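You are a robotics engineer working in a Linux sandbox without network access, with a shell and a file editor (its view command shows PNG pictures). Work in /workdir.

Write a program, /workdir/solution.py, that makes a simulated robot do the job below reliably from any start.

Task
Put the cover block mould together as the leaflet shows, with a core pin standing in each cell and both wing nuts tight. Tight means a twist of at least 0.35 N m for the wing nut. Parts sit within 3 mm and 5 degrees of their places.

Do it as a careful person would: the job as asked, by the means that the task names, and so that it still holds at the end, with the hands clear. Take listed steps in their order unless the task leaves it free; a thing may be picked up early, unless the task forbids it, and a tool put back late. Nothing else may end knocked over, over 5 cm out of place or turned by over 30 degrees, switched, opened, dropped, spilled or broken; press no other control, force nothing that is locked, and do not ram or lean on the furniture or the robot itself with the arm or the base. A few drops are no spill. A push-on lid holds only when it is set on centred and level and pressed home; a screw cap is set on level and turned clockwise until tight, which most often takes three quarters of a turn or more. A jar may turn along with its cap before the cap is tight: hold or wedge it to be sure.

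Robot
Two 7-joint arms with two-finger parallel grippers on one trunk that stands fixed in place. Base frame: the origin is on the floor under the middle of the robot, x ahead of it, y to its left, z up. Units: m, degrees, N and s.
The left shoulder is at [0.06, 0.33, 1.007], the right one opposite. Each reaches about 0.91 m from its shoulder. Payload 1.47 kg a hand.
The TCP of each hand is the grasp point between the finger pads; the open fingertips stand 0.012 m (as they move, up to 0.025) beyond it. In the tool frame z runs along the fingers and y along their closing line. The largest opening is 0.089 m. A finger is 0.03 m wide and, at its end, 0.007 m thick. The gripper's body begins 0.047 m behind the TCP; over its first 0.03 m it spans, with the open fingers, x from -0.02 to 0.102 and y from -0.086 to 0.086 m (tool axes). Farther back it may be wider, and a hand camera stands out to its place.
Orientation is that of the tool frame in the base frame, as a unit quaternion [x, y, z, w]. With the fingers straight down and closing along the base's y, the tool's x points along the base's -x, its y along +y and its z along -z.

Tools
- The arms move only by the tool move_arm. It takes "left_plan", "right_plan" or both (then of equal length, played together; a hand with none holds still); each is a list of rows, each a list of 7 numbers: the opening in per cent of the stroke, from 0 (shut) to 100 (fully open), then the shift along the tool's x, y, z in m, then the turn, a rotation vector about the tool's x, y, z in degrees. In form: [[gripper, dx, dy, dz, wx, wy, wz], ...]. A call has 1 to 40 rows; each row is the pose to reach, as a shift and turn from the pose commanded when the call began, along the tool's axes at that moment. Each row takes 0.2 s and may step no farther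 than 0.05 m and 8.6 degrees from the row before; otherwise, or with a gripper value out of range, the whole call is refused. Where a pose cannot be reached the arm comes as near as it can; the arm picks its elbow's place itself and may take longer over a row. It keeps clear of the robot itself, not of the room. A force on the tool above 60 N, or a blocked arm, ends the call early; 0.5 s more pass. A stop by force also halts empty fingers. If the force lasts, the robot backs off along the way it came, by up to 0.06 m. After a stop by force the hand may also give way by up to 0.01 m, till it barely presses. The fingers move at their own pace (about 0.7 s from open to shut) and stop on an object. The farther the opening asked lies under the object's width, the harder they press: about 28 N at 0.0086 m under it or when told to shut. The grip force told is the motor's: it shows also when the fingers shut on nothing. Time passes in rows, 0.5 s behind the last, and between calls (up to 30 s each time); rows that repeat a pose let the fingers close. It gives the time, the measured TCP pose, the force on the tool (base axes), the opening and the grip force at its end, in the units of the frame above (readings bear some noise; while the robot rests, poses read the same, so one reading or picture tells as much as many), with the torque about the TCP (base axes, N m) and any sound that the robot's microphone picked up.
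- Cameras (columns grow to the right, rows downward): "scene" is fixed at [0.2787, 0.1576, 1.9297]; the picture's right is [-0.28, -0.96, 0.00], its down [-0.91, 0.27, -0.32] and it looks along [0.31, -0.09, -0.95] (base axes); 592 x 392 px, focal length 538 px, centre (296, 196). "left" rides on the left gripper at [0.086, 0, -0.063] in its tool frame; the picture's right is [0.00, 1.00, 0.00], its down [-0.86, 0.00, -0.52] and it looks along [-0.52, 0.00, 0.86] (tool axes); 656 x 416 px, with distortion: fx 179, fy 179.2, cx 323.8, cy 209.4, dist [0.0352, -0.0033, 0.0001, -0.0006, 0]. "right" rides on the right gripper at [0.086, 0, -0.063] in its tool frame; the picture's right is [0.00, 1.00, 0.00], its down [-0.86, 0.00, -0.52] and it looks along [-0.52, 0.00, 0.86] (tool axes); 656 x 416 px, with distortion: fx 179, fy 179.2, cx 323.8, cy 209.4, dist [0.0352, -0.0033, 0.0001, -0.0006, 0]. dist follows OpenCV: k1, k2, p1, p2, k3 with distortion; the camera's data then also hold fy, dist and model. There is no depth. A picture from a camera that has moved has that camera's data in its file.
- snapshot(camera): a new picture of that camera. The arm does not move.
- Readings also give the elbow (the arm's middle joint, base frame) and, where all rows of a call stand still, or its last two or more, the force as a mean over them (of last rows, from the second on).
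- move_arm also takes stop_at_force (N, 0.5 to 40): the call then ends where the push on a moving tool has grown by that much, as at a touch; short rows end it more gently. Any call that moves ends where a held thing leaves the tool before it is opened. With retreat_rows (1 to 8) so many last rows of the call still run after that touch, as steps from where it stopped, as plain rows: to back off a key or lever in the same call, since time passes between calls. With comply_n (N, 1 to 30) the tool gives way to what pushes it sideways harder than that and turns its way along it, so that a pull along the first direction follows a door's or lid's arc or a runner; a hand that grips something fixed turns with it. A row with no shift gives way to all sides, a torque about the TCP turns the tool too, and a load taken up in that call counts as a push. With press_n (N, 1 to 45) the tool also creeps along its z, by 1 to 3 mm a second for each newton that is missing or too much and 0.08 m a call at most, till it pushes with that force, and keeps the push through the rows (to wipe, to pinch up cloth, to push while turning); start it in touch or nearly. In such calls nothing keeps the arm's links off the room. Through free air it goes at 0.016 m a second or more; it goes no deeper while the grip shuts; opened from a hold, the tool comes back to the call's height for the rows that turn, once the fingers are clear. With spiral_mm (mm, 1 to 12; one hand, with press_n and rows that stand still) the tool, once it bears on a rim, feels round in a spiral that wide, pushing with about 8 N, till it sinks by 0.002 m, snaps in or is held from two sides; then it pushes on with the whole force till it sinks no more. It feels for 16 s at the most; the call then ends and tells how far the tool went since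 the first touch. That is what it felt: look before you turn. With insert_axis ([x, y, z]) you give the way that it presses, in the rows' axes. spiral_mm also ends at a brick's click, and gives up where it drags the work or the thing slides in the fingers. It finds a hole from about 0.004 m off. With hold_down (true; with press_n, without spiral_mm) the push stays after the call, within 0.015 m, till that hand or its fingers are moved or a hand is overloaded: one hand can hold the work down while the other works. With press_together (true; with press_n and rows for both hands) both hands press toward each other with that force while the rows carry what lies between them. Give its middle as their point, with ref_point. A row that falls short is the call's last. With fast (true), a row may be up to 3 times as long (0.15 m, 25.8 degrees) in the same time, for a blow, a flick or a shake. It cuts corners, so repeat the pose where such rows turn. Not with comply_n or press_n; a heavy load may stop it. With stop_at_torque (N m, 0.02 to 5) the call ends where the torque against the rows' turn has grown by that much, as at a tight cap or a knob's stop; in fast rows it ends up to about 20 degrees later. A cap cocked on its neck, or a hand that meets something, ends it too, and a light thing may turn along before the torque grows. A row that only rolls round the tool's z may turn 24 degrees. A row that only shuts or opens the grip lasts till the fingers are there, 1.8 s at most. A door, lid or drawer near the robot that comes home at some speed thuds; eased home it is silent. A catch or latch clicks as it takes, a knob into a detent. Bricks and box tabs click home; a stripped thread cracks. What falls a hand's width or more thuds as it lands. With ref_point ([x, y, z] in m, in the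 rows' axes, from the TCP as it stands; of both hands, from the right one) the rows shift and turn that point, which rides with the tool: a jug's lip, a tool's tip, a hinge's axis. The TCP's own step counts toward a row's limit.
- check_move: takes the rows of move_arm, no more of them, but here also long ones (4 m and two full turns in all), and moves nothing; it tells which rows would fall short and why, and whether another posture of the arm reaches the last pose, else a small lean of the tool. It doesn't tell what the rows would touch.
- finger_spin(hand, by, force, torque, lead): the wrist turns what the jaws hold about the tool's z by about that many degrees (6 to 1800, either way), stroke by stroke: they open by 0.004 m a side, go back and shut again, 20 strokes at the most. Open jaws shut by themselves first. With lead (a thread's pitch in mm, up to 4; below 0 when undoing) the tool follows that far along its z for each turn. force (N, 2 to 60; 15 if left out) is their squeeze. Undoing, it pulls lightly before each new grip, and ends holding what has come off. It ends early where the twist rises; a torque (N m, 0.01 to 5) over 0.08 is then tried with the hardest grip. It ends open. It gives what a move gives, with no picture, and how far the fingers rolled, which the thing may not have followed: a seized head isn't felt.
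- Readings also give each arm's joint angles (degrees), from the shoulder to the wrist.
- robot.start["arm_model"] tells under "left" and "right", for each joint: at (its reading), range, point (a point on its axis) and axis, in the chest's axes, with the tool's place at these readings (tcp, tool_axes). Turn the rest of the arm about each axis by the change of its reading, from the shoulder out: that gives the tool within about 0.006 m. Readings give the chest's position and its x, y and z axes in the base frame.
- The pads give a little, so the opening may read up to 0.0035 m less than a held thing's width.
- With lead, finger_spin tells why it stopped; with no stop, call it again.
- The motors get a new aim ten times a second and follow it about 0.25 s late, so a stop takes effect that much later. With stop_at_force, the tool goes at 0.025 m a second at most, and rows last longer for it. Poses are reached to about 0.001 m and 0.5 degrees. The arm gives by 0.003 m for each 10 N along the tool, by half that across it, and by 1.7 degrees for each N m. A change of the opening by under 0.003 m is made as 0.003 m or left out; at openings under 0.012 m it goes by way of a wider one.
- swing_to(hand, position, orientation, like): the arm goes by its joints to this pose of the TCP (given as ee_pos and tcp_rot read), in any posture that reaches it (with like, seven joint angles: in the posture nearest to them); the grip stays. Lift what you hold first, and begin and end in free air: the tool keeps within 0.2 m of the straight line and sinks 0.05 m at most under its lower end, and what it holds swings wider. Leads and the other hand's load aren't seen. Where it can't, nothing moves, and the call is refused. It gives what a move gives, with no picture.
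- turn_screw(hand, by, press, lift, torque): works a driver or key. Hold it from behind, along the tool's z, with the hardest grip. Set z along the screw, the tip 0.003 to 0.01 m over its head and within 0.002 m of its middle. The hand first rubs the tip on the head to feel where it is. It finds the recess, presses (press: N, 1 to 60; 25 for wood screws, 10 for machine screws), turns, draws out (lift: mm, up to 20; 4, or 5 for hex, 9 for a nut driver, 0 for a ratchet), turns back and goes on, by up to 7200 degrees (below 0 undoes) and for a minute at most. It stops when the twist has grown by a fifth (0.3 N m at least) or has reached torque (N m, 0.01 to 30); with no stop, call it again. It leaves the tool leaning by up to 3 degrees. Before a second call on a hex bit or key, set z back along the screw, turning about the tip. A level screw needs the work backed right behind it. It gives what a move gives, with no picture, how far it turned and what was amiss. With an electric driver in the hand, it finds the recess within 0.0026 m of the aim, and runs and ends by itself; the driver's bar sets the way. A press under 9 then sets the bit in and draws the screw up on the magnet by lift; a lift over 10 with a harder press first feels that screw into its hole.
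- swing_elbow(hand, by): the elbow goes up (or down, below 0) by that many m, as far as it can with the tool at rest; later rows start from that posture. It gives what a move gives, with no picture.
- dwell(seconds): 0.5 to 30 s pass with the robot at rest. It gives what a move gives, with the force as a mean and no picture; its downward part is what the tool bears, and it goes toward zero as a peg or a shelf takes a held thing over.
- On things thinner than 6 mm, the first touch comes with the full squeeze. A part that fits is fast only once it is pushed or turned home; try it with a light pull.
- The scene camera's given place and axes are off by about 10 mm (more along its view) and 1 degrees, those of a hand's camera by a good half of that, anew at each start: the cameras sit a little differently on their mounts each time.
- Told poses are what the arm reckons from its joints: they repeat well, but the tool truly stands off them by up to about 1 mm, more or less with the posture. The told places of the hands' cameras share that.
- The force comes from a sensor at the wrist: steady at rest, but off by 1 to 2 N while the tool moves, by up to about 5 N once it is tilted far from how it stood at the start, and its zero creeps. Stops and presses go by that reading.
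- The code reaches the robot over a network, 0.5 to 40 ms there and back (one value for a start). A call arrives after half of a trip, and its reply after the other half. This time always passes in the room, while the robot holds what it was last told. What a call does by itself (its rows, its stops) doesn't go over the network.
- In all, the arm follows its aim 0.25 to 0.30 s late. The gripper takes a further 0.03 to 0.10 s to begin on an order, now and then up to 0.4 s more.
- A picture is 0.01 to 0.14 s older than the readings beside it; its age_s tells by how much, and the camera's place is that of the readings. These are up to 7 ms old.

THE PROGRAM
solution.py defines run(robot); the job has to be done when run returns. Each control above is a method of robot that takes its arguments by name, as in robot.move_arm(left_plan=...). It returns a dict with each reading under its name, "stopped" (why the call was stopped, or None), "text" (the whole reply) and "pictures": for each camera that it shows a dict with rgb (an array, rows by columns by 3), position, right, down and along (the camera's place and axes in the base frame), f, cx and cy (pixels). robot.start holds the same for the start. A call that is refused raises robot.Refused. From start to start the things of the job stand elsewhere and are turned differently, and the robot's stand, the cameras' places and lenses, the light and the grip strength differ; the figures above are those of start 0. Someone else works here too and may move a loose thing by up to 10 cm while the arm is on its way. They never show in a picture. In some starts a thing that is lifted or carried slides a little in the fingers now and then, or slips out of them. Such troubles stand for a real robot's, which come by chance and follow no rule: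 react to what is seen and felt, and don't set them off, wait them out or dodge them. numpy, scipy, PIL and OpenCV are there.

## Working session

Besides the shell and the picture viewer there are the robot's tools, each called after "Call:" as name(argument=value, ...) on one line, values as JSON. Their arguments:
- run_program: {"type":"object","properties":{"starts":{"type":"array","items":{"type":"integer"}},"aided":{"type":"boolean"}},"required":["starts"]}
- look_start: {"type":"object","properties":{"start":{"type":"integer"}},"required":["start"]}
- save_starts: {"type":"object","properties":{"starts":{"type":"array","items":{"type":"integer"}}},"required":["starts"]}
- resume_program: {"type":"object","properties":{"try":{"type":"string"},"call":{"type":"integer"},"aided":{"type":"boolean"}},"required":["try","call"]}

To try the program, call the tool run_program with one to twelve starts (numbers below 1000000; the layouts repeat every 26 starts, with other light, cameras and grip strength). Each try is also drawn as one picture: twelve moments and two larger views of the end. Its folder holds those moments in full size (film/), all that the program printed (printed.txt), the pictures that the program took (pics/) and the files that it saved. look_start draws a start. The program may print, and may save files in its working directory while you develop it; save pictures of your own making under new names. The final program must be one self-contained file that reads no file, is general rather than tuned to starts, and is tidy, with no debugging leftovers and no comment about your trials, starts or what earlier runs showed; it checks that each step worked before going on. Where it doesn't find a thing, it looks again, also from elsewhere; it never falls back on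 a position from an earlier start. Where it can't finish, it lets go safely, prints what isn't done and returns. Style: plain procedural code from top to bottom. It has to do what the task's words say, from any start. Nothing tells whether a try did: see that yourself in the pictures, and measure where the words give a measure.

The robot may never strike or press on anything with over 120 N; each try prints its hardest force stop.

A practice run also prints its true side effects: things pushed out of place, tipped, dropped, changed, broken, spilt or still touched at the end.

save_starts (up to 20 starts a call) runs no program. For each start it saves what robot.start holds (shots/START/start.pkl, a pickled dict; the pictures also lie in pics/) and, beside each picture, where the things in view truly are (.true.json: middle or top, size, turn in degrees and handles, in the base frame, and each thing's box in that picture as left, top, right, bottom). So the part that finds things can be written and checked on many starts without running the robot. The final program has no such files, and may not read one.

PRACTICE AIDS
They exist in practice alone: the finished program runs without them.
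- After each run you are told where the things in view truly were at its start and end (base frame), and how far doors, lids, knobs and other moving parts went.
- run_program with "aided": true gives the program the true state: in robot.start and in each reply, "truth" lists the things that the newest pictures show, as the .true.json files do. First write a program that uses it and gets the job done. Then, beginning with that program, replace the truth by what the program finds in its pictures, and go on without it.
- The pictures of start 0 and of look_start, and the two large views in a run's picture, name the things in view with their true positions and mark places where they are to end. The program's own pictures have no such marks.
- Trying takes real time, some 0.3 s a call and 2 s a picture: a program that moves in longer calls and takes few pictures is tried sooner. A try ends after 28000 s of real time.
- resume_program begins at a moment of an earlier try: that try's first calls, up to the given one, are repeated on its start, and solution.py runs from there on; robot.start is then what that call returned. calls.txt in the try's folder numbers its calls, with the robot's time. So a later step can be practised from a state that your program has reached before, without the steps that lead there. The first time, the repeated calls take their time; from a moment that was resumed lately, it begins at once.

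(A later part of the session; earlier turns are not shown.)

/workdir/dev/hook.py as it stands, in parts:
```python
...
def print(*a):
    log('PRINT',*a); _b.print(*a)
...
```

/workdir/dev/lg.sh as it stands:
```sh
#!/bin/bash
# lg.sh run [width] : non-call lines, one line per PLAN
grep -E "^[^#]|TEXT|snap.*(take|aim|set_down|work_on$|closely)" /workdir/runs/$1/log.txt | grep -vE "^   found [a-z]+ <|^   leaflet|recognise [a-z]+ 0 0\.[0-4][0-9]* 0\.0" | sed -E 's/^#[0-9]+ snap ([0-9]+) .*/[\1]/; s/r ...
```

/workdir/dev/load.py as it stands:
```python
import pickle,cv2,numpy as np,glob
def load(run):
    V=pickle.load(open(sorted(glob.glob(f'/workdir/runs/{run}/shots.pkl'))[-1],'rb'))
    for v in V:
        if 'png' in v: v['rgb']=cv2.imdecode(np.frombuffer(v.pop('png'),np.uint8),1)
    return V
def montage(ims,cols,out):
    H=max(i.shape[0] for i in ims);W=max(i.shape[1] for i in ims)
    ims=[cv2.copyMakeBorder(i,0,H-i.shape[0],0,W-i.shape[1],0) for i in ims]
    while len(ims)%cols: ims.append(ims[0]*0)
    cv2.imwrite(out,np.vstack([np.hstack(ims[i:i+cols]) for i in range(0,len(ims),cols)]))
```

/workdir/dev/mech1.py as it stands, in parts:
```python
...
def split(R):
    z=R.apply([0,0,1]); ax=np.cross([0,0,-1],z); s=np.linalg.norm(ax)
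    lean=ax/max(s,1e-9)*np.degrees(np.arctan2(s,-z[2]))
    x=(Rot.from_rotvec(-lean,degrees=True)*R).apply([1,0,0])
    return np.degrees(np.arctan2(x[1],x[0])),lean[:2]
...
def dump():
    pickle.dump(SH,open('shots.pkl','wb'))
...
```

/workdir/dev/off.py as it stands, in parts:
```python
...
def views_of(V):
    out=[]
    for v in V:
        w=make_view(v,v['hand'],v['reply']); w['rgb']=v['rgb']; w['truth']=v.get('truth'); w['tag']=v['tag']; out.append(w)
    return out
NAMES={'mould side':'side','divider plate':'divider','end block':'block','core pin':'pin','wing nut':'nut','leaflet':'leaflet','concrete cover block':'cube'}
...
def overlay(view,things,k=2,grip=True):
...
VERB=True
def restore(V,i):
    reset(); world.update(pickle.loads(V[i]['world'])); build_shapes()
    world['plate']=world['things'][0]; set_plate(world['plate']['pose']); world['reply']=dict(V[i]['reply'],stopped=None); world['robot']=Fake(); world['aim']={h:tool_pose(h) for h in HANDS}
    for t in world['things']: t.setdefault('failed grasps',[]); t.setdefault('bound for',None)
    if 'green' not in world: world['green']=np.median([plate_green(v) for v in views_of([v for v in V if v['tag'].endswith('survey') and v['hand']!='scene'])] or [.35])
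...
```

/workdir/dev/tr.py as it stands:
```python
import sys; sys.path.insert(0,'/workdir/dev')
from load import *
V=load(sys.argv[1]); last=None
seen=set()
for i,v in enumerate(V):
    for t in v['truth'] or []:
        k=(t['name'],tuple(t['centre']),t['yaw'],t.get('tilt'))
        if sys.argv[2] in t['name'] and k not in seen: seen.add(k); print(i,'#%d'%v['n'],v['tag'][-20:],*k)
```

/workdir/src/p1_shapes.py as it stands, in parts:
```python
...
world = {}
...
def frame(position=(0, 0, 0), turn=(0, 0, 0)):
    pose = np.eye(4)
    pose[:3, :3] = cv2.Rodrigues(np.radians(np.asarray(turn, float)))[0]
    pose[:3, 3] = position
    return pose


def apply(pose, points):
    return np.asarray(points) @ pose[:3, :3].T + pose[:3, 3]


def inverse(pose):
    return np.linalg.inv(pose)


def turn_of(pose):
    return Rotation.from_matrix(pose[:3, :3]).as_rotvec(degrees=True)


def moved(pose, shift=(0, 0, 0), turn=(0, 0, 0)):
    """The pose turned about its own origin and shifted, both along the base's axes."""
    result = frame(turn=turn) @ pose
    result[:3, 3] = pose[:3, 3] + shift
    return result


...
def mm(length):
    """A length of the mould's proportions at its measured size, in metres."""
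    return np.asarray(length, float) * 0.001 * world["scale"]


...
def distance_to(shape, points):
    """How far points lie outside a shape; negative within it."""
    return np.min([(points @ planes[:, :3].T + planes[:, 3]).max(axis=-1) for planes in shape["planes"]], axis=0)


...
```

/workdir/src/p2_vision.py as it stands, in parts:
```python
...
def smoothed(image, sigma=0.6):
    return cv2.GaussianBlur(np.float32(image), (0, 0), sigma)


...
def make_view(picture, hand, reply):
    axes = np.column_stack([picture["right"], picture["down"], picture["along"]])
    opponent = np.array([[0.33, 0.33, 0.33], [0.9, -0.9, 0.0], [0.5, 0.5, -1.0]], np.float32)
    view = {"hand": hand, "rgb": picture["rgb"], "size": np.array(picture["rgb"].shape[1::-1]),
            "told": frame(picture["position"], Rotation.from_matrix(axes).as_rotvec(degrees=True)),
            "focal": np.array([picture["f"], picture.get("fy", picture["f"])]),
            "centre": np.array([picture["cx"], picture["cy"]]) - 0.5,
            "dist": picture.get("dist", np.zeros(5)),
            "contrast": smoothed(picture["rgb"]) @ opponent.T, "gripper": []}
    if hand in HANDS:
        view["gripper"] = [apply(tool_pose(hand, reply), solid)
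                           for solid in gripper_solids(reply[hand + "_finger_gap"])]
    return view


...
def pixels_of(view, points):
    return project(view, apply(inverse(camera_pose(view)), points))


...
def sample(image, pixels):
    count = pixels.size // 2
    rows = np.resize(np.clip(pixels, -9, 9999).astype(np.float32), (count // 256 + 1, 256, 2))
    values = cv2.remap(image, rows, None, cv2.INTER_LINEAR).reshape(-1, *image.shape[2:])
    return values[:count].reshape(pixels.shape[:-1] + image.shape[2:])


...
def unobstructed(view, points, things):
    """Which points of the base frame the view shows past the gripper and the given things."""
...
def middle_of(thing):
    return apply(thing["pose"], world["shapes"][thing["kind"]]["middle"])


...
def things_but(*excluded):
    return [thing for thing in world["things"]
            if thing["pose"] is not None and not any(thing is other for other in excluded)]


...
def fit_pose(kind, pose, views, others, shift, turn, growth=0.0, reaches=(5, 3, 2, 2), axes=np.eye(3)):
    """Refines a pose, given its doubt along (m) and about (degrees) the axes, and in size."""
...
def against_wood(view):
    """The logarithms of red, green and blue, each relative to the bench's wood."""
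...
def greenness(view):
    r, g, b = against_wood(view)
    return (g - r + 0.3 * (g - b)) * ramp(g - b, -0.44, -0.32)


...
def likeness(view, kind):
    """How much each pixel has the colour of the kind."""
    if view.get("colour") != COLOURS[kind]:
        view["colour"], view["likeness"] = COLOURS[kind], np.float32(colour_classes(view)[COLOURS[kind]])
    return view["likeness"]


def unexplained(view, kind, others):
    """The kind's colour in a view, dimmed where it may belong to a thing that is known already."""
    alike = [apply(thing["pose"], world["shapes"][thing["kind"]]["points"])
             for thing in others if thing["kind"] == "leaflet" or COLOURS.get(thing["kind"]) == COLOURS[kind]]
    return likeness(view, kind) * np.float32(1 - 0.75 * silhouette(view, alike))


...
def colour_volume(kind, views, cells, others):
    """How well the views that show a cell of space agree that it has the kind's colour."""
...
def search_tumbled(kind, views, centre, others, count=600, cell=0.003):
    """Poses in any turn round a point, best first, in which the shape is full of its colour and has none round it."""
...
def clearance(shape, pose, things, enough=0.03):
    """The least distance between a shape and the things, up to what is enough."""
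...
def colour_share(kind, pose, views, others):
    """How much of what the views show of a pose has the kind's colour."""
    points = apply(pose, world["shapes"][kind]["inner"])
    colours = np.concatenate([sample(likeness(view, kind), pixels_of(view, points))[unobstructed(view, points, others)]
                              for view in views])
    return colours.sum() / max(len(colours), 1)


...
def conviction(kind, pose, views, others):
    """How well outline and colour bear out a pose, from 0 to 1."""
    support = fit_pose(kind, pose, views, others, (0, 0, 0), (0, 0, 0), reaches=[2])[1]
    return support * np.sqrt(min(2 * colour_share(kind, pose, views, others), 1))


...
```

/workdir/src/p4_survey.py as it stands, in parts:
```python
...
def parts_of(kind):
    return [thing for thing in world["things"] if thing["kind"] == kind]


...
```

View /workdir/tmp/a.png

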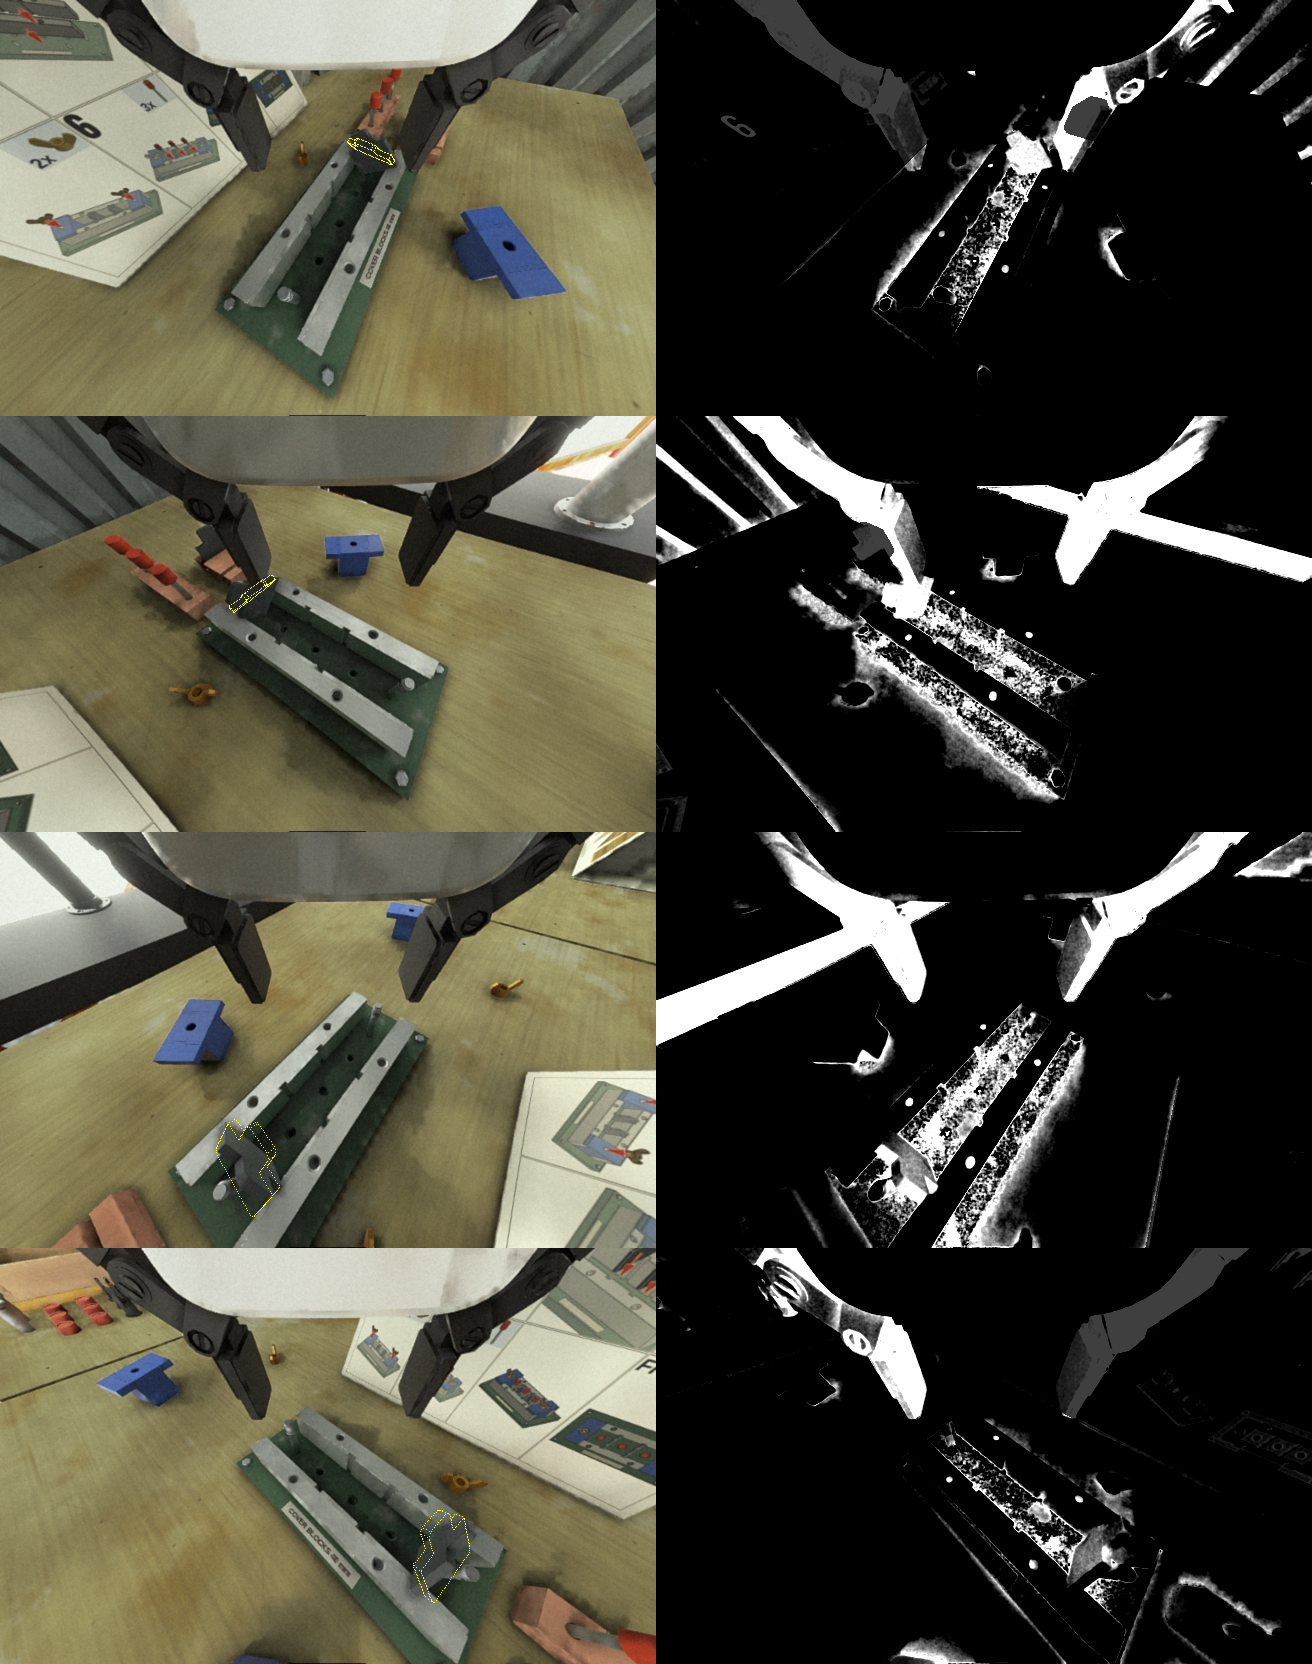

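```bash
cd /workdir && cat > tmp/d36.py <<'E'
exec(open('/workdir/dev/off.py').read())
V=load('037_start36'); i=34; restore(V,i); W=views_of(V[i:i+4]); kind='divider'
part=[p for p in parts_of(kind) if p['pose'] is None][0]; c=part['last seen'][:3,3]; print('centre',c)
print([t for t in W[3]['truth'] if 'divider' in t['name']])
others=things_but()
sh=world['shapes'][kind]; T=np.array([0.682,-0.036,0.807]); rng=np.random.default_rng(0)
best=[]
for k in range(120):
    p=frame(T+rng.normal(0,.005,3),(0,0,-88+rng.normal(0,8)))@frame(turn=(rng.normal(0,8),41+rng.normal(0,10),0))@frame(-sh['middle'])
    q,s=fit_pose(kind,p,W,others,[.004]*3,[10]*3,reaches=(8,5,3,2,2)); best.append((s,q))
best.sort(key=lambda b:-b[0])
for s,q in best[:8]: print(s,colour_share(kind,q,W,others),conviction(kind,q,W,others),apply(q,sh['middle']),turn_of(q),clearance(sh,q,others))
print(sum(s>best[0][0]-.1 for s,q in best))
part['pose']=best[0][1]; pickle.dump(part['pose'],open('tmp/p36.pkl','wb'))
ims=[]
for w in W:
    k=4; im=overlay(w,[part],k,False); q=(w['size']-1-pixels_of(w,T))*k
    ims.append(np.uint8(255*(cv2.getRectSubPix(im,(500,440),tuple(map(float,q)))/255.)**.7))
montage(ims,2,'tmp/a.png')
E
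python3 tmp/d36.py
```

```text
centre [0.6674 0.0801 0.8421]
[{'name': 'divider plate', 'centre': [0.682, -0.036, 0.807], 'size': [0.006, 0.061, 0.064], 'yaw': -88.0, 'tilt': 41, 'foot_top_z': [0.763, 0.852]}, {'name': 'divider plate', 'centre': [0.632, -0.223, 0.769], 'size': [0.006, 0.061, 0.064], 'yaw': -86.0, 'tilt': 0, 'foot_top_z': [0.737, 0.801]}]
0.27615062761506276 0.33058932 0.2279482825530623 [ 0.677  -0.0342  0.8137] [ 42.1208  43.7169 -88.9779] 0.0005965190205839549
0.2737306843267108 0.3837045 0.228272165248548 [ 0.682  -0.0373  0.8101] [ 32.7801  26.3078 -76.346 ] -0.002058252922929936
0.27232142857142855 0.39709482 0.2488862045176394 [ 0.6813 -0.035   0.8116] [ 28.2356  20.2841 -81.418 ] -0.0021165281791697397
0.26859504132231404 0.35570416 0.2223320738042249 [ 0.6812 -0.0355  0.8104] [ 43.8862  36.7673 -78.5719] -0.000336412344356829
0.26649746192893403 0.4957427 0.26321138051382625 [ 0.6799 -0.0375  0.8075] [ -1.2027   7.4497 -82.3682] -0.0029415394754074755
0.26595744680851063 0.37657174 0.21833566076911784 [ 0.6833 -0.0386  0.8132] [ 34.8248  33.3604 -74.8207] -0.0007698520102528729
0.26373626373626374 0.39912453 0.23942067264731412 [ 0.6801 -0.0374  0.8167] [ 23.3592  15.395  -88.0501] -0.0016441197021558676
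0.26141078838174275 0.3238033 0.2170460773206845 [ 0.6831 -0.0369  0.8147] [ 37.0554  40.7691 -80.0532] 0.0011902682993932337
108
```

View /workdir/tmp/a.png

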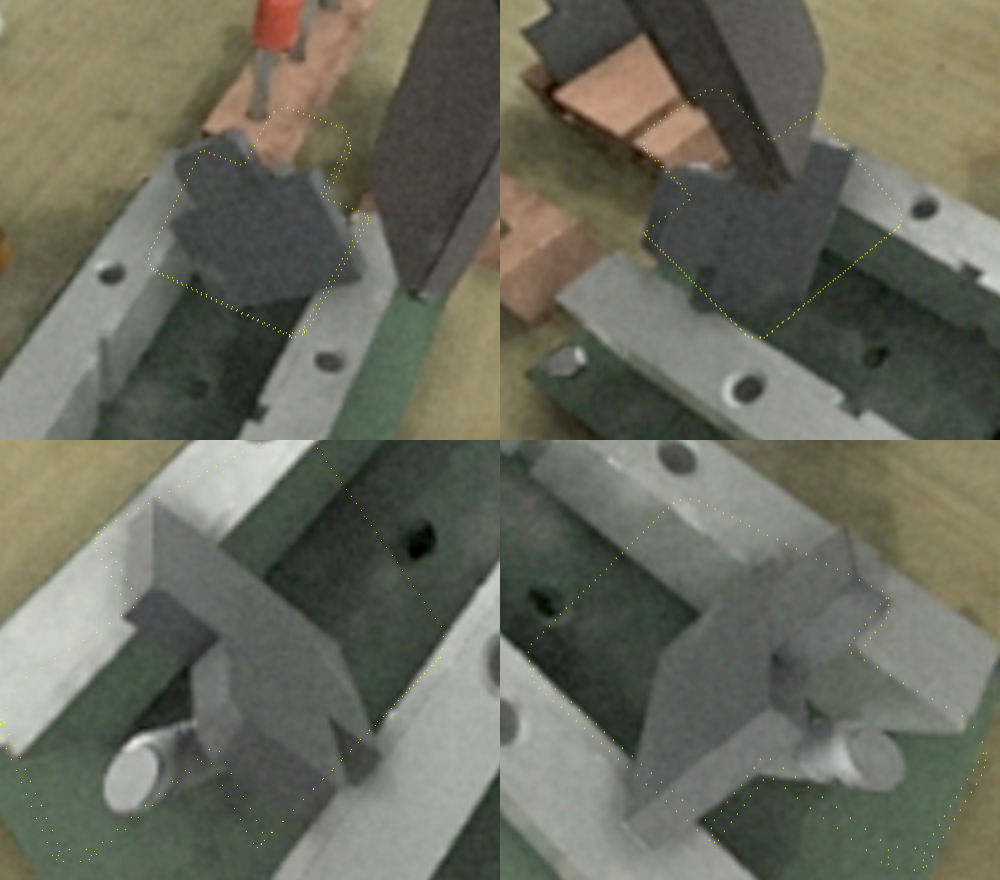

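```bash
cd /workdir && cat > tmp/d36.py <<'E'
exec(open('/workdir/dev/off.py').read())
V=load('037_start36'); i=34; restore(V,i); W=views_of(V[i:i+4]); kind='divider'
part=[p for p in parts_of(kind) if p['pose'] is None][0]; c=part['last seen'][:3,3]; print('centre',c)
others=things_but()
sh=world['shapes'][kind]; T=np.array([0.682,-0.036,0.807]); rng=np.random.default_rng(0)
best=[]
for sg in (1,-1):
    p=frame(T,(0,0,-88))@frame(turn=(41*sg,0,0))@frame(-sh['middle'])
    q,s=fit_pose(kind,p,W,others,[.004]*3,[10]*3,reaches=(8,5,3,2,2)); best.append((s,q))
best.sort(key=lambda b:-b[0])
for s,q in best[:8]: print(s,colour_share(kind,q,W,others),conviction(kind,q,W,others),apply(q,sh['middle']),turn_of(q),clearance(sh,q,others))
Q=best[0][1]
G=search_tumbled(kind,W,c,others)
d=np.array([distance_to(sh,apply(inverse(Q)@g,sh['corners'])).max() for g in G]); o=np.argsort(d)[:12]; print(o,d[o])
for sd in (.5,1,2):
    n=0
    for k in range(20):
        p=moved(Q@frame(sh['middle']),rng.normal(0,.002*sd,3),rng.normal(0,4*sd,3))@frame(-sh['middle'])
        q,s=fit_pose(kind,p,W,others,[.004]*3,[10]*3,reaches=(7,4,2)); n+=s>.5
    print(sd,n)
E
python3 tmp/d36.py
```

```text
centre [0.6674 0.0801 0.8421]
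0.8185745140388769 0.700202 0.8228941684665226 [ 0.6825 -0.0358  0.8063] [-32.9301  30.6796 -83.5679] -0.0010758408391831932
0.48283261802575106 0.43287182 0.45923669578691406 [ 0.6811 -0.0351  0.8091] [ 39.1321 -39.3398 -82.964 ] 9.757424370376161e-05
[342 161 120 170  91 126 200 118 335 174 220 136] [0.0116 0.0133 0.0155 0.0155 0.0169 0.0185 0.0191 0.0201 0.0204 0.0207 0.0211 0.0215]
0.5 20
1 17
2 9
```

```bash
cd /workdir && cat > dev/cases.py <<'E'
# cases.py -> tmp/cases.pkl : all first find_again looks with truth of the lost part (tilted or raised)
exec(open('/workdir/dev/off.py').read()); VERB=False
import os
out=[]
for d in sorted(glob.glob('/workdir/runs/0*')):
    run=d.split('/')[-1]
    if run<'026' or not os.path.exists(d+'/shots.pkl'): continue
    V=pickle.load(open(d+'/shots.pkl','rb'))
    for i,v in enumerate(V):
        if v['tag'].endswith('find_again/look_closely') and 'find_again' not in V[i-1]['tag'] and v.get('truth') and v['world']:
            w=pickle.loads(v['world']); lost=[t for t in w['things'] if t['pose'] is None and t.get('last seen') is not None]
            if not lost: continue
            kind=lost[0]['kind']; vs=[u for u in V[i:i+4] if u['tag']==v['tag']]
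            restore(V,i)
            known=[middle_of(t) for t in things_but() if t['kind']==kind]
            T=[t for u in vs for t in u['truth'] if NAMES.get(t['name'])==kind and all(np.linalg.norm(k-t['centre'])>.012 for k in known)]
            if not T: continue
            t=T[-1]; onm=(np.abs(apply(inverse(world['plate']['pose']),np.array(t['centre'])))<world['shapes']['slab']['half'])[:2].all()
            out.append((run,i,kind,len(vs),t['centre'],t.get('tilt'),bool(onm)))
pickle.dump(out,open('/workdir/tmp/cases.pkl','wb'))
from collections import Counter
print(Counter((o[2],o[6]) for o in out))
for o in out:
    if o[2]=='divider': print(o)
E
time python3 dev/cases.py
```

```text
Counter({('pin', True): 42, ('block', False): 40, ('nut', False): 33, ('side', True): 32, ('divider', False): 28, ('side', False): 24, ('divider', True): 23, ('pin', False): 21, ('block', True): 10, ('nut', True): 9})
('026_start17', 31, 'divider', 4, [0.607, -0.278, 0.771], 0, False)
('029_start1', 31, 'divider', 4, [0.604, -0.196, 0.773], 0, False)
('029_start2', 31, 'divider', 4, [0.643, 0.029, 0.802], 58, True)
('029_start2', 38, 'divider', 4, [0.642, 0.029, 0.802], 58, True)
('029_start2', 43, 'divider', 4, [0.642, 0.029, 0.802], 58, True)
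('029_start2', 48, 'divider', 4, [0.642, 0.029, 0.802], 58, True)
('029_start2', 53, 'divider', 4, [0.642, 0.029, 0.802], 58, True)
('029_start2', 58, 'divider', 4, [0.642, 0.029, 0.802], 58, True)
('029_start2', 63, 'divider', 4, [0.642, 0.029, 0.802], 58, True)
('029_start2', 68, 'divider', 4, [0.642, 0.029, 0.802], 58, True)
('029_start3', 31, 'divider', 4, [0.591, -0.171, 0.782], 0, False)
('029_start4', 31, 'divider', 4, [0.64, -0.092, 0.775], 0, False)
('029_start7', 38, 'divider', 4, [0.675, -0.062, 0.794], 0, True)
('029_start8', 34, 'divider', 4, [0.636, -0.115, 0.82], 44, True)
('029_start8', 41, 'divider', 4, [0.637, -0.115, 0.82], 45, True)
('029_start8', 46, 'divider', 4, [0.509, -0.089, 0.747], 90, False)
('029_start8', 53, 'divider', 4, [0.485, 0.009, 0.747], 90, False)
('029_start9', 33, 'divider', 4, [0.547, -0.288, 0.784], 0, False)
('031_start2', 0, 'divider', 4, [0.643, 0.029, 0.802], 58, True)
('031_start2', 6, 'divider', 4, [0.466, 0.004, 0.775], 90, False)
('031_start2', 33, 'divider', 4, [0.466, 0.004, 0.775], 90, False)
('033_start11', 36, 'divider', 4, [0.585, -0.129, 0.767], 0, False)
('033_start12', 49, 'divider', 4, [0.687, -0.152, 0.818], 48, True)
('033_start12', 55, 'divider', 4, [0.491, -0.101, 0.751], 90, False)
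('033_start14', 31, 'divider', 4, [0.645, 0.078, 0.779], 0, True)
('033_start15', 33, 'divider', 4, [0.597, -0.172, 0.777], 0, False)
('033_start5', 36, 'divider', 4, [0.636, 0.096, 0.794], 58, True)
('033_start5', 42, 'divider', 4, [0.467, -0.053, 0.767], 90, False)
('035_start20', 33, 'divider', 4, [0.534, -0.231, 0.766], 7, False)
('035_start21', 33, 'divider', 4, [0.662, 0.012, 0.8], 59, True)
('035_start21', 39, 'divider', 4, [0.476, 0.028, 0.772], 90, False)
('036_start17', 40, 'divider', 4, [0.598, -0.278, 0.771], 0, False)
('036_start24', 45, 'divider', 4, [0.573, -0.255, 0.772], 0, False)
('036_start26', 31, 'divider', 4, [0.582, -0.158, 0.772], 0, False)
('037_start25', 34, 'divider', 4, [0.608, -0.25, 0.775], 10, False)
('037_start29', 41, 'divider', 4, [0.585, -0.171, 0.782], 0, False)
('037_start30', 47, 'divider', 4, [0.644, 0.159, 0.798], 63, True)
('037_start30', 52, 'divider', 4, [0.278, 0.303, 0.769], 0, False)
('037_start30', 57, 'divider', 4, [0.28, 0.3, 0.769], 0, False)
('037_start32', 31, 'divider', 4, [0.638, 0.268, 0.792], 48, True)
('037_start32', 37, 'divider', 4, [0.637, 0.474, 0.744], 90, False)
('037_start33', 38, 'divider', 4, [0.612, -0.303, 0.785], 0, False)
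('037_start33', 49, 'divider', 4, [0.674, -0.061, 0.793], 89, True)
('037_start33', 55, 'divider', 4, [0.494, -0.033, 0.777], 90, False)
('037_start33', 82, 'divider', 2, [0.494, -0.033, 0.777], 90, False)
('037_start34', 34, 'divider', 4, [0.509, -0.234, 0.779], 7, False)
('037_start35', 31, 'divider', 4, [0.544, -0.239, 0.784], 0, False)
('037_start36', 34, 'divider', 4, [0.682, -0.036, 0.807], 41, True)
('037_start36', 52, 'divider', 1, [0.682, -0.036, 0.807], 41, True)
('037_start36', 92, 'divider', 4, [0.682, -0.036, 0.807], 41, True)
('037_start36', 136, 'divider', 1, [0.682, -0.036, 0.807], 41, True)
real	0m34.971s
user	0m33.724s
sys	0m1.106s
```

```bash
cd /workdir && dev/lg.sh 037_start33 | cut -c1-300 | grep -n -i divider; grep -n "found divider" runs/037_start33/log.txt; python3 dev/tr.py 037_start33 divider
cat > tmp/dv.py <<'E'
exec(open('/workdir/dev/off.py').read()); VERB=False
CASES=[('029_start2',31),('029_start7',38),('029_start8',34),('033_start12',49),('033_start5',36),('035_start21',33),('037_start30',47),('037_start32',31),('037_start33',49),('037_start36',34),('037_start33',55)]
out=[]
for run,i in CASES:
    V=load(run); out.append((run,i,V[i:i+4]))
pickle.dump(out,open('tmp/dv.pkl','wb'))
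ims=[]
for run,i,V in out[:10]:
    restore(V,0); W=views_of(V)
    T=[c for c in pickle.load(open('tmp/cases.pkl','rb')) if c[:2]==(run,i)][0][4]
    for w in W[1:3]:
        q=tuple(map(float,pixels_of(w,np.array(T))))
        crop=lambda im:cv2.resize(cv2.getRectSubPix(im,(140,120),q),None,fx=1.5,fy=1.5)
        ims+=[np.uint8(255*(crop(w['rgb'][:,:,::-1].copy())/255.)**.7),crop(cv2.cvtColor(np.uint8(255*likeness(w,'divider')),8))]
montage(ims,8,'tmp/a.png')
E
python3 tmp/dv.py
```

```text
7:PLAN divider (-28.0, 0, 0, 0) right 25 .02 [-. . 0] False [35] r 0 .93 .72 [36] r 0 .69 .99 ih [. -.1 2.2] [.1 -. 0] plate .94 [.1 -.1 0] [. . .02] short .2 
8:PLAN divider (28.0, 0, 0, 0) right 23 .02 [-. . 0] False [37] r 0 .63 .51 
9: PRINT INJECT divider rise work_on/insert/travel 
10: PRINT Setback: a divider slipped out of the fingers [38] [39] [40] [41] r 0 .23 .19 found divider tumbled .58 
11:PLAN divider (28.0, 0, 0, 0) right 56 .02 [-1. 2. 0] ('STOPOVER', True, ([.497, -.258, .777])) [42] r 0 .81 .85 [43] r 0 .5 .98 ih [. -.1 .8] [-. . 0] 
12:PLAN divider (28.0, 0, 0, 0) left 121 .02 [-52. 3. 0] False [44] r 0 .74 .81 [45] r 0 .64 .36 ih [-. -.2 -0] [-.1 -. -.1] plate .92 [.2 -.4 0] [. . .01] short 23.6 short again 1.3 [46] [47] [48] r 0 .56 .67 sits [-.6 2. -1.3] [-2.9 .4 .2] 
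13: PRINT Setback: a divider does not sit in its place r 0 .79 .42 sits [.2 .9 .4] [.1 -. .4] [49] [50] [51] [52] r 0 .50 .63 found divider tumbled .72 found divider tumbled .72 
14:PLAN rescue divider ('right', 97, (.006), ([-., ., 0])) [53] r 0 .84 .52 [54] r 0 .45 .77 ih [-. -.3 -1.5] [-. -. -.1] [55] [56] [57] [58] r 0 .23 .62 [69] [70] [71] [72] r 0 .35 .55 [73] [74] [75] [76] r 0 .20 .43 [77] [78] [79] [80] found divider bench .50 
15:PLAN rescue divider ('right', 311, (.021), ([-23., -23., 0])) 
16:PLAN drag divider right [-3. -2. 0] [-.0554 .02 0] r 0 .50 .82 [82] found divider tumbled .85 
17:PLAN rescue divider None 
18: PRINT Setback: a divider lies out of the fingers' reach [83] found divider bench .55 found divider tumbled .68 
19:PLAN rescue divider None 
20: PRINT Setback: a divider lies out of the fingers' reach [94] [95] [96] [97] r 0 .22 .59 [98] [99] [100] [101] [102] [103] [104] [105] r 0 .34 .64 found divider bench .86 
21:PLAN divider (28.0, 0, 0, 0) left 121 .02 [51. -31. 0] False [106] r 0 1.0 .90 [107] r 0 .86 .34 ih [2.1 -.2 3.6] [-.1 -. -0] plate .93 [.1 -.5 0] [. . 0] short .1 [108] [109] [110] r 0 .73 .64 sits [.4 -.1 .4] [-.9 -.5 -.1] r 0 .77 .41 sits [. .2 .3] [-.3 . .6] 
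75:   found divider <0.6119 -0.3026 0.7543 y89.4 t0.0>
76:   found divider <0.6124 -0.2530 0.7543 y89.4 t0.0>
220:   found divider tumbled 0.581 <0.5838 -0.3024 0.7851 y-90.1 t92.5>
302:   found divider tumbled 0.72 <0.7036 -0.0613 0.7925 y-90.5 t89.3>
303:   found divider tumbled 0.723 <0.7036 -0.0613 0.7925 y89.5 t89.3>
406:   found divider bench 0.505 <0.7938 -0.6321 0.7765 y-23.2 t90.0>
426:   found divider tumbled 0.855 <0.7929 -0.7134 0.7697 y-159.6 t57.1>
432:   found divider bench 0.553 <0.9121 -0.4769 0.7765 y79.2 t90.0>
433:   found divider tumbled 0.684 <0.6911 -0.7098 0.7557 y-173.1 t14.7>
504:   found divider bench 0.864 <0.5087 -0.0072 0.7766 y-31.0 t90.0>
0 #5 survey divider plate (0.613, -0.254, 0.785) -91.0 0
0 #5 survey divider plate (0.612, -0.303, 0.785) -91.0 0
36 #154 work_on/insert/aim divider plate (0.675, -0.007, 0.847) -91.0 0
37 #162 work_on/take/confirm divider plate (0.676, -0.006, 0.794) -91.0 0
38 #173 d_again/look_closely divider plate (0.612, -0.303, 0.785) -90.0 0
43 #189 work_on/set_down divider plate (0.511, -0.234, 0.826) -30.0 5
44 #202 work_on/take/confirm divider plate (0.512, -0.234, 0.779) -30.0 0
45 #213 work_on/insert/aim divider plate (0.672, -0.061, 0.846) -90.0 90
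46 #227 inspect/look_closely divider plate (0.674, -0.061, 0.793) -91.0 89
54 #256 on/dislodge/set_down divider plate (0.493, -0.033, 0.825) -31.0 85
55 #265 d_again/look_closely divider plate (0.494, -0.033, 0.777) -31.0 90
107 #437 work_on/insert/aim divider plate (0.675, -0.061, 0.845) 90.0 0
108 #449 inspect/look_closely divider plate (0.675, -0.062, 0.794) 90.0 0
145 #843 d_again/look_closely divider plate (0.676, -0.007, 0.794) -90.0 0
166 #965 d_again/look_closely divider plate (0.675, -0.061, 0.794) 89.0 1
```

View /workdir/tmp/a.png

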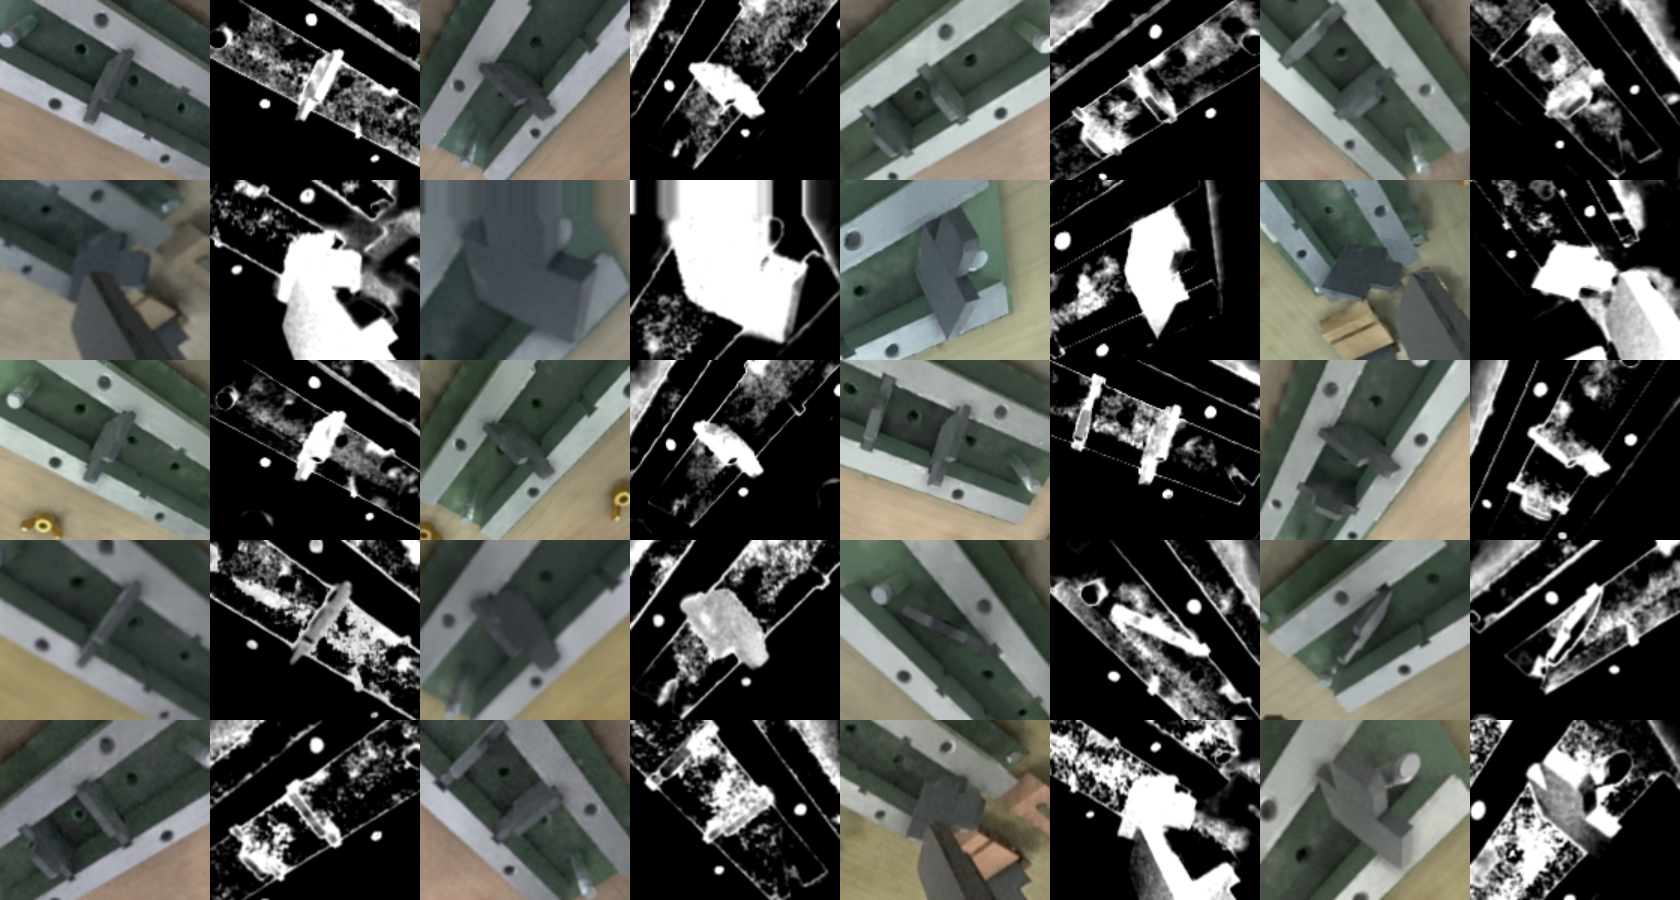

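```bash
cd /workdir && cat > tmp/dv2.py <<'E'
exec(open('/workdir/dev/off.py').read()); VERB=False
cases=[c for c in pickle.load(open('tmp/cases.pkl','rb')) if c[2]=='divider' and c[3]==4]
seen=set(); out=[]; C={}
for run,i,kind,n,T,tilt,onm in cases:
    key=(run,tuple(np.round(T,2)),tilt//5)
    if key in seen: continue
    seen.add(key)
    if run not in C: C={run:load(run)}
    V=C[run][i:i+4]; restore(V,0); W=views_of(V); others=things_but(); sh=world['shapes'][kind]
    t=[t for w in W for t in w['truth'] if t['centre']==T][0]
    best=[]
    for ax in ((1,0,0),(-1,0,0),(0,1,0),(0,-1,0)):
      for dh in (0,90,-15,15):
        p=frame(T,(0,0,t['yaw']+dh))@frame(turn=np.multiply(ax,tilt))@frame(-sh['middle'])
        q,s=fit_pose(kind,p,W,others,[.002]*3,[6]*3,reaches=(5,3,2,2)); best.append((conviction(kind,q,W,others),s,q))
    cv,s,q=max(best,key=lambda b:b[0])
    out.append((run,i,V,q,cv))
    P=apply(q,mm([(x,y,z) for x in(-3,3) for y in range(-22,23,6) for z in range(6,36,6)])); F=apply(world['plate']['pose'],mm([(x,y,0) for x in range(-90,91,6) for y in range(-20,21,8)]))
    A=[];B=[]
    for w in W:
        r,g,b=against_wood(w); im=np.dstack([smoothed(greenness(w),1.2)/world['green'],(r+g+b)/3,b-r]).astype(np.float32)
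        A.append(sample(im,pixels_of(w,P))[unobstructed(w,P,others)]); B.append(sample(im,pixels_of(w,F))[unobstructed(w,F+[0,0,.0005],others+[dict(kind=kind,pose=q)])])
    A=np.vstack(A);B=np.vstack(B)
    f=lambda x:str(np.percentile(x,(10,50,90)).round(2)) if len(x) else ''
    print(run,i,tilt,'M' if onm else '-',f'cv{cv:.2f} s{s:.2f} col{colour_share(kind,q,W,others):.2f}','green',f(A[:,0]),f(B[:,0]) if onm else '','light',f(A[:,1]),'b-r',f(A[:,2]))
pickle.dump(out,open('tmp/dv.pkl','wb'))
E
time python3 tmp/dv2.py
```

```text
026_start17 31 0 - cv0.91 s0.91 col0.77 green [-0.22 -0.07  0.06]  light [-1.26 -0.89 -0.54] b-r [0.03 0.25 0.41]
029_start1 31 0 - cv0.83 s0.83 col0.70 green [-0.06  0.05  0.22]  light [-1.08 -0.81 -0.6 ] b-r [0.01 0.22 0.43]
029_start2 31 58 M cv0.83 s0.84 col0.83 green [0.32 0.41 0.52] [0.58 0.73 0.86] light [-1.22 -0.93 -0.71] b-r [0.46 0.49 0.52]
029_start3 31 0 - cv0.85 s0.83 col0.78 green [0.07 0.17 0.25]  light [-1.31 -1.   -0.72] b-r [-0.16  0.14  0.28]
029_start4 31 0 - cv0.90 s0.90 col0.75 green [-0.06  0.05  0.11]  light [-1.08 -0.87 -0.66] b-r [0.08 0.26 0.38]
029_start7 38 0 M cv0.80 s0.81 col0.58 green [0.45 0.57 0.82] [0.62 0.76 0.91] light [-1.55 -1.03 -0.76] b-r [0.34 0.39 0.42]
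029_start8 34 44 M cv0.71 s0.71 col1.00 green [0.28 0.35 0.41] [0.72 0.83 0.96] light [-1.1  -1.02 -0.9 ] b-r [0.43 0.46 0.48]
029_start8 41 45 M cv0.38 s0.38 col0.78 green [0.25 0.33 0.51] [0.4  0.67 0.8 ] light [-1.41 -0.88 -0.6 ] b-r [0.39 0.45 0.49]
029_start8 46 90 - cv0.74 s0.88 col0.35 green [0.18 0.23 0.27]  light [-0.59 -0.51 -0.46] b-r [0.41 0.43 0.46]
029_start8 53 90 - cv0.87 s0.87 col0.80 green [0.16 0.21 0.26]  light [-0.81 -0.72 -0.63] b-r [0.4  0.42 0.44]
029_start9 33 0 - cv0.80 s0.81 col0.71 green [-0.22 -0.08  0.02]  light [-1.33 -0.92 -0.58] b-r [-0.03  0.23  0.43]
031_start2 0 58 M cv0.75 s0.75 col0.83 green [0.32 0.4  0.52] [0.57 0.74 0.88] light [-1.21 -0.93 -0.7 ] b-r [0.46 0.48 0.51]
031_start2 6 90 - cv0.82 s0.81 col0.61 green [-0.01  0.1   0.15]  light [-1.13 -0.67 -0.25] b-r [0.1  0.36 0.49]
033_start11 36 0 - cv0.78 s0.77 col0.89 green [-0.06  0.02  0.13]  light [-1.3  -0.92 -0.71] b-r [0.11 0.22 0.32]
033_start12 49 48 M cv0.77 s0.77 col0.84 green [0.05 0.17 0.27] [0.6  0.82 0.98] light [-1.27 -1.03 -0.4 ] b-r [0.46 0.5  0.54]
033_start12 55 90 - cv0.92 s0.92 col0.52 green [0.02 0.05 0.08]  light [-0.67 -0.62 -0.56] b-r [0.49 0.52 0.54]
033_start14 31 0 M cv0.75 s0.75 col0.59 green [0.52 0.66 0.86] [0.68 0.8  0.93] light [-1.47 -1.11 -0.82] b-r [0.43 0.46 0.49]
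033_start15 33 0 - cv0.83 s0.84 col0.79 green [0.16 0.23 0.28]  light [-1.29 -1.05 -0.64] b-r [0.08 0.25 0.38]
033_start5 36 58 M cv0.84 s0.81 col0.90 green [0.33 0.43 0.56] [0.58 0.77 0.9 ] light [-1.28 -0.97 -0.82] b-r [0.46 0.48 0.5 ]
033_start5 42 90 - cv0.88 s0.88 col0.69 green [0.01 0.13 0.25]  light [-1.22 -0.71 -0.34] b-r [0.05 0.23 0.39]
035_start20 33 7 - cv0.85 s0.83 col0.44 green [0.2  0.26 0.29]  light [-0.99 -0.73 -0.33] b-r [0.16 0.26 0.35]
035_start21 33 59 M cv0.76 s0.75 col0.78 green [0.42 0.56 0.73] [0.58 0.83 1.07] light [-1.43 -1.11 -0.88] b-r [0.42 0.47 0.5 ]
035_start21 39 90 - cv0.87 s0.87 col0.72 green [0.07 0.13 0.23]  light [-1.22 -0.87 -0.38] b-r [0.07 0.24 0.37]
036_start17 40 0 - cv0.92 s0.92 col0.83 green [-0.19  0.03  0.14]  light [-1.15 -0.83 -0.65] b-r [0.14 0.34 0.44]
036_start24 45 0 - cv0.86 s0.86 col0.76 green [-0.41 -0.23 -0.05]  light [-1.25 -0.83 -0.62] b-r [0.06 0.23 0.38]
036_start26 31 0 - cv0.89 s0.89 col0.65 green [-0.15 -0.09 -0.02]  light [-1.14 -0.77 -0.56] b-r [0.05 0.3  0.39]
037_start25 34 10 - cv0.91 s0.90 col0.99 green [0.14 0.23 0.36]  light [-1.28 -1.08 -0.88] b-r [0.36 0.47 0.53]
037_start29 41 0 - cv0.79 s0.79 col0.65 green [-0.04  0.05  0.16]  light [-1.08 -0.77 -0.56] b-r [0.01 0.15 0.31]
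037_start30 47 63 M cv0.35 s0.35 col0.57 green [0.   0.   0.14] [0.33 0.73 0.96] light [-1.16 -1.02 -0.54] b-r [0.64 0.67 0.71]
037_start30 52 0 - cv0.87 s0.87 col0.50 green [-0.15 -0.07 -0.02]  light [-0.94 -0.58 -0.2 ] b-r [0.09 0.22 0.45]
037_start32 31 48 M cv0.45 s0.44 col0.58 green [0.08 0.14 0.53] [0.41 0.74 0.93] light [-1.51 -0.91 -0.49] b-r [0.36 0.39 0.41]
037_start32 37 90 - cv0.83 s0.83 col0.72 green [0.05 0.07 0.09]  light [-0.73 -0.66 -0.61] b-r [0.39 0.41 0.42]
037_start33 38 0 - cv0.86 s0.86 col0.49 green [0.06 0.15 0.27]  light [-1.24 -0.76 -0.47] b-r [-0.08  0.14  0.42]
037_start33 49 89 M cv0.78 s0.78 col0.79 green [0.39 0.53 0.75] [0.62 0.85 1.03] light [-1.43 -0.98 -0.67] b-r [0.45 0.51 0.56]
037_start33 55 90 - cv0.82 s0.82 col0.60 green [0.07 0.19 0.28]  light [-1.24 -0.68 -0.44] b-r [0.05 0.28 0.46]
037_start34 34 7 - cv0.86 s0.86 col0.82 green [-0.1  -0.04  0.  ]  light [-0.93 -0.81 -0.51] b-r [0.31 0.36 0.39]
037_start35 31 0 - cv0.82 s0.77 col0.84 green [-0.05  0.19  0.29]  light [-1.29 -0.96 -0.64] b-r [-0.    0.21  0.31]
037_start36 34 41 M cv0.82 s0.83 col0.70 green [0.01 0.07 0.15] [0.35 0.62 0.84] light [-0.88 -0.66 -0.48] b-r [0.46 0.49 0.53]
real	1m5.887s
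user	1m4.750s
sys	0m0.930s
```

```bash
cd /workdir && cat > tmp/dv3.py <<'E'
exec(open('/workdir/dev/off.py').read()); VERB=False
D=pickle.load(open('tmp/dv.pkl','rb'))
def edginess(view,S,K):
    slope=np.linalg.norm(np.dstack(np.gradient(smoothed(view["contrast"],0.8),axis=(0,1))),axis=2)
    return cv2.dilate(slope**2/(slope**2+S**2),np.ones((K,K)))
def volumes(kind,views,cells,others,S,K,P):
    colours = np.array([sample(unexplained(view, kind, others), pixels_of(view, cells)) for view in views])
    likely = gaussian_filter(colours.sum(axis=0),1) > 0.2 * len(views)
    seen = np.array([unobstructed(view, cells[likely], others) for view in views])
    edges = np.array([sample(edginess(view,S,K), pixels_of(view, cells[likely])) for view in views])
    vol=np.zeros(likely.shape,np.float32); vol[likely]=((seen*edges).sum(axis=0)/np.maximum(seen.sum(axis=0),2.5))**P
    return vol
def search2(kind,volume,rimv,corner,lam,count=600,cell=.003):
    shape, random = world["shapes"][kind], np.random.default_rng(0)
    cells = corner + cell * np.moveaxis(np.indices((140, 140, 45)), 0, -1)
    probes = shape["middle"] + random.uniform(-1, 1, (2000, 3)) * (shape["half"] + 0.01)
    outside = distance_to({"planes": shape["planes"][kind == "pin":]}, probes)
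    inner, outer = probes[outside < 0][:80], probes[(outside > 0.003) & (outside < 0.01)][:80]
    rim=random.choice(shape['edges'][:,0],80,replace=False)
    probes = np.vstack([inner, outer,rim]) - shape["core"]
    chance = gaussian_filter(volume, 2).ravel().astype(float) ** 2 + 1e-12
    places = random.choice(cells.reshape(-1, 3), count, p=chance / chance.sum())
    turns, scores = Rotation.from_quat(random.normal(size=(count, 4))).as_matrix(), np.full(count, -1.0)
    for stride in np.geomspace(1, 0.08, 150):
        new_places = places + random.normal(0, 0.012 * stride, (count, 3))
        new_turns = Rotation.from_rotvec(random.normal(0, 0.4 * stride * (kind != "pin"), (count, 3))).as_matrix() @ turns
        index = np.rint((probes @ new_turns.transpose(0, 2, 1) + new_places[:, None] - corner) / cell).astype(int)
        ix=np.ravel_multi_index(index.transpose(2, 0, 1), volume.shape, mode="clip")
        colours = volume.ravel()[ix[:,:160]]
        new_scores = colours[:, :80].mean(axis=1) - 0.7 * colours[:, 80:].mean(axis=1)+lam*rimv.ravel()[ix[:,160:]].mean(axis=1)
        better = new_scores > scores
        places[better], turns[better], scores[better] = new_places[better], new_turns[better], new_scores[better]
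    return [frame(places[k], turn_of(turns[k])) @ frame(-shape["core"]) for k in np.argsort(-scores) if scores[k] > 0.1]
kind='divider'
for run,i,V,Q,cv in D[int(sys.argv[1])::2]:
    if cv<.6: continue
    restore(V,0); W=views_of(V); others=things_but(); sh=world['shapes'][kind]
    part=[p for p in parts_of(kind) if p['pose'] is None][0]; c=part['last seen'][:3,3]
    if Q[2,2]>.98 and run not in('037_start33','029_start7','033_start14'): continue
    corner=np.append(c[:2]-.21,world['bench'][2,3]-.0045); cells=corner+.003*np.moveaxis(np.indices((140,140,45)),0,-1)
    vol=colour_volume(kind,W,cells,others); o=[]
    for S,K,P,lams in ((3,3,2,(0,1,3)),(3,1,2,(3,)),(2,3,4,(2,))):
        rv=volumes(kind,W,cells,others,S,K,P)
        for lam in lams:
            G=search2(kind,vol,rv,corner,lam)
            d=np.array([distance_to(sh,apply(inverse(Q)@g,sh['corners'])).max() for g in G]+[1]); ok=np.where(d<.006)[0]
            o.append(f"{ok[0] if len(ok) else '-':>4}/{len(ok):<3}")
    print(run,i,*o,flush=True)
E
(OMP_NUM_THREADS=1 python3 tmp/dv3.py 0 > tmp/o0 2>&1 & OMP_NUM_THREADS=1 python3 tmp/dv3.py 1 > tmp/o1 2>&1; wait); sort tmp/o0 tmp/o1 | column -t
```

```text
bash: column: command not found
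```

```bash
cd /workdir && sort tmp/o0 tmp/o1
```

```text
029_start2 31    0/25     2/12     3/5      0/5      1/11 
029_start7 38    -/0    105/1     29/1      -/0      -/0  
029_start8 34   45/3      0/11     0/6      0/6      1/10 
029_start8 46    -/0      -/0      4/1      -/0      -/0  
029_start8 53   24/1      -/0      -/0      0/2      0/2  
031_start2 0    2/14     0/11    34/1      5/3      -/0  
031_start2 6    -/0      0/1      -/0      -/0      1/2  
033_start12 49    3/2      2/11     0/6      1/5      1/5  
033_start12 55    -/0      -/0      0/1      -/0      0/1  
033_start14 31    -/0      -/0      -/0      -/0      -/0  
033_start5 36    0/17     0/18     4/3      0/3      8/5  
033_start5 42  236/2      0/1      -/0      -/0      -/0  
035_start21 33    -/0     21/2     58/3      -/0      9/4  
035_start21 39  197/1      1/1      0/1      0/1      -/0  
037_start32 37    0/8      0/10     1/4      1/5      0/9  
037_start33 38    -/0      -/0      3/1      -/0      -/0  
037_start33 49   66/3      -/0      -/0      -/0      -/0  
037_start33 55  475/1      0/1      -/0      0/2      0/2  
037_start36 34    -/0      0/1      -/0      7/1      -/0  
```

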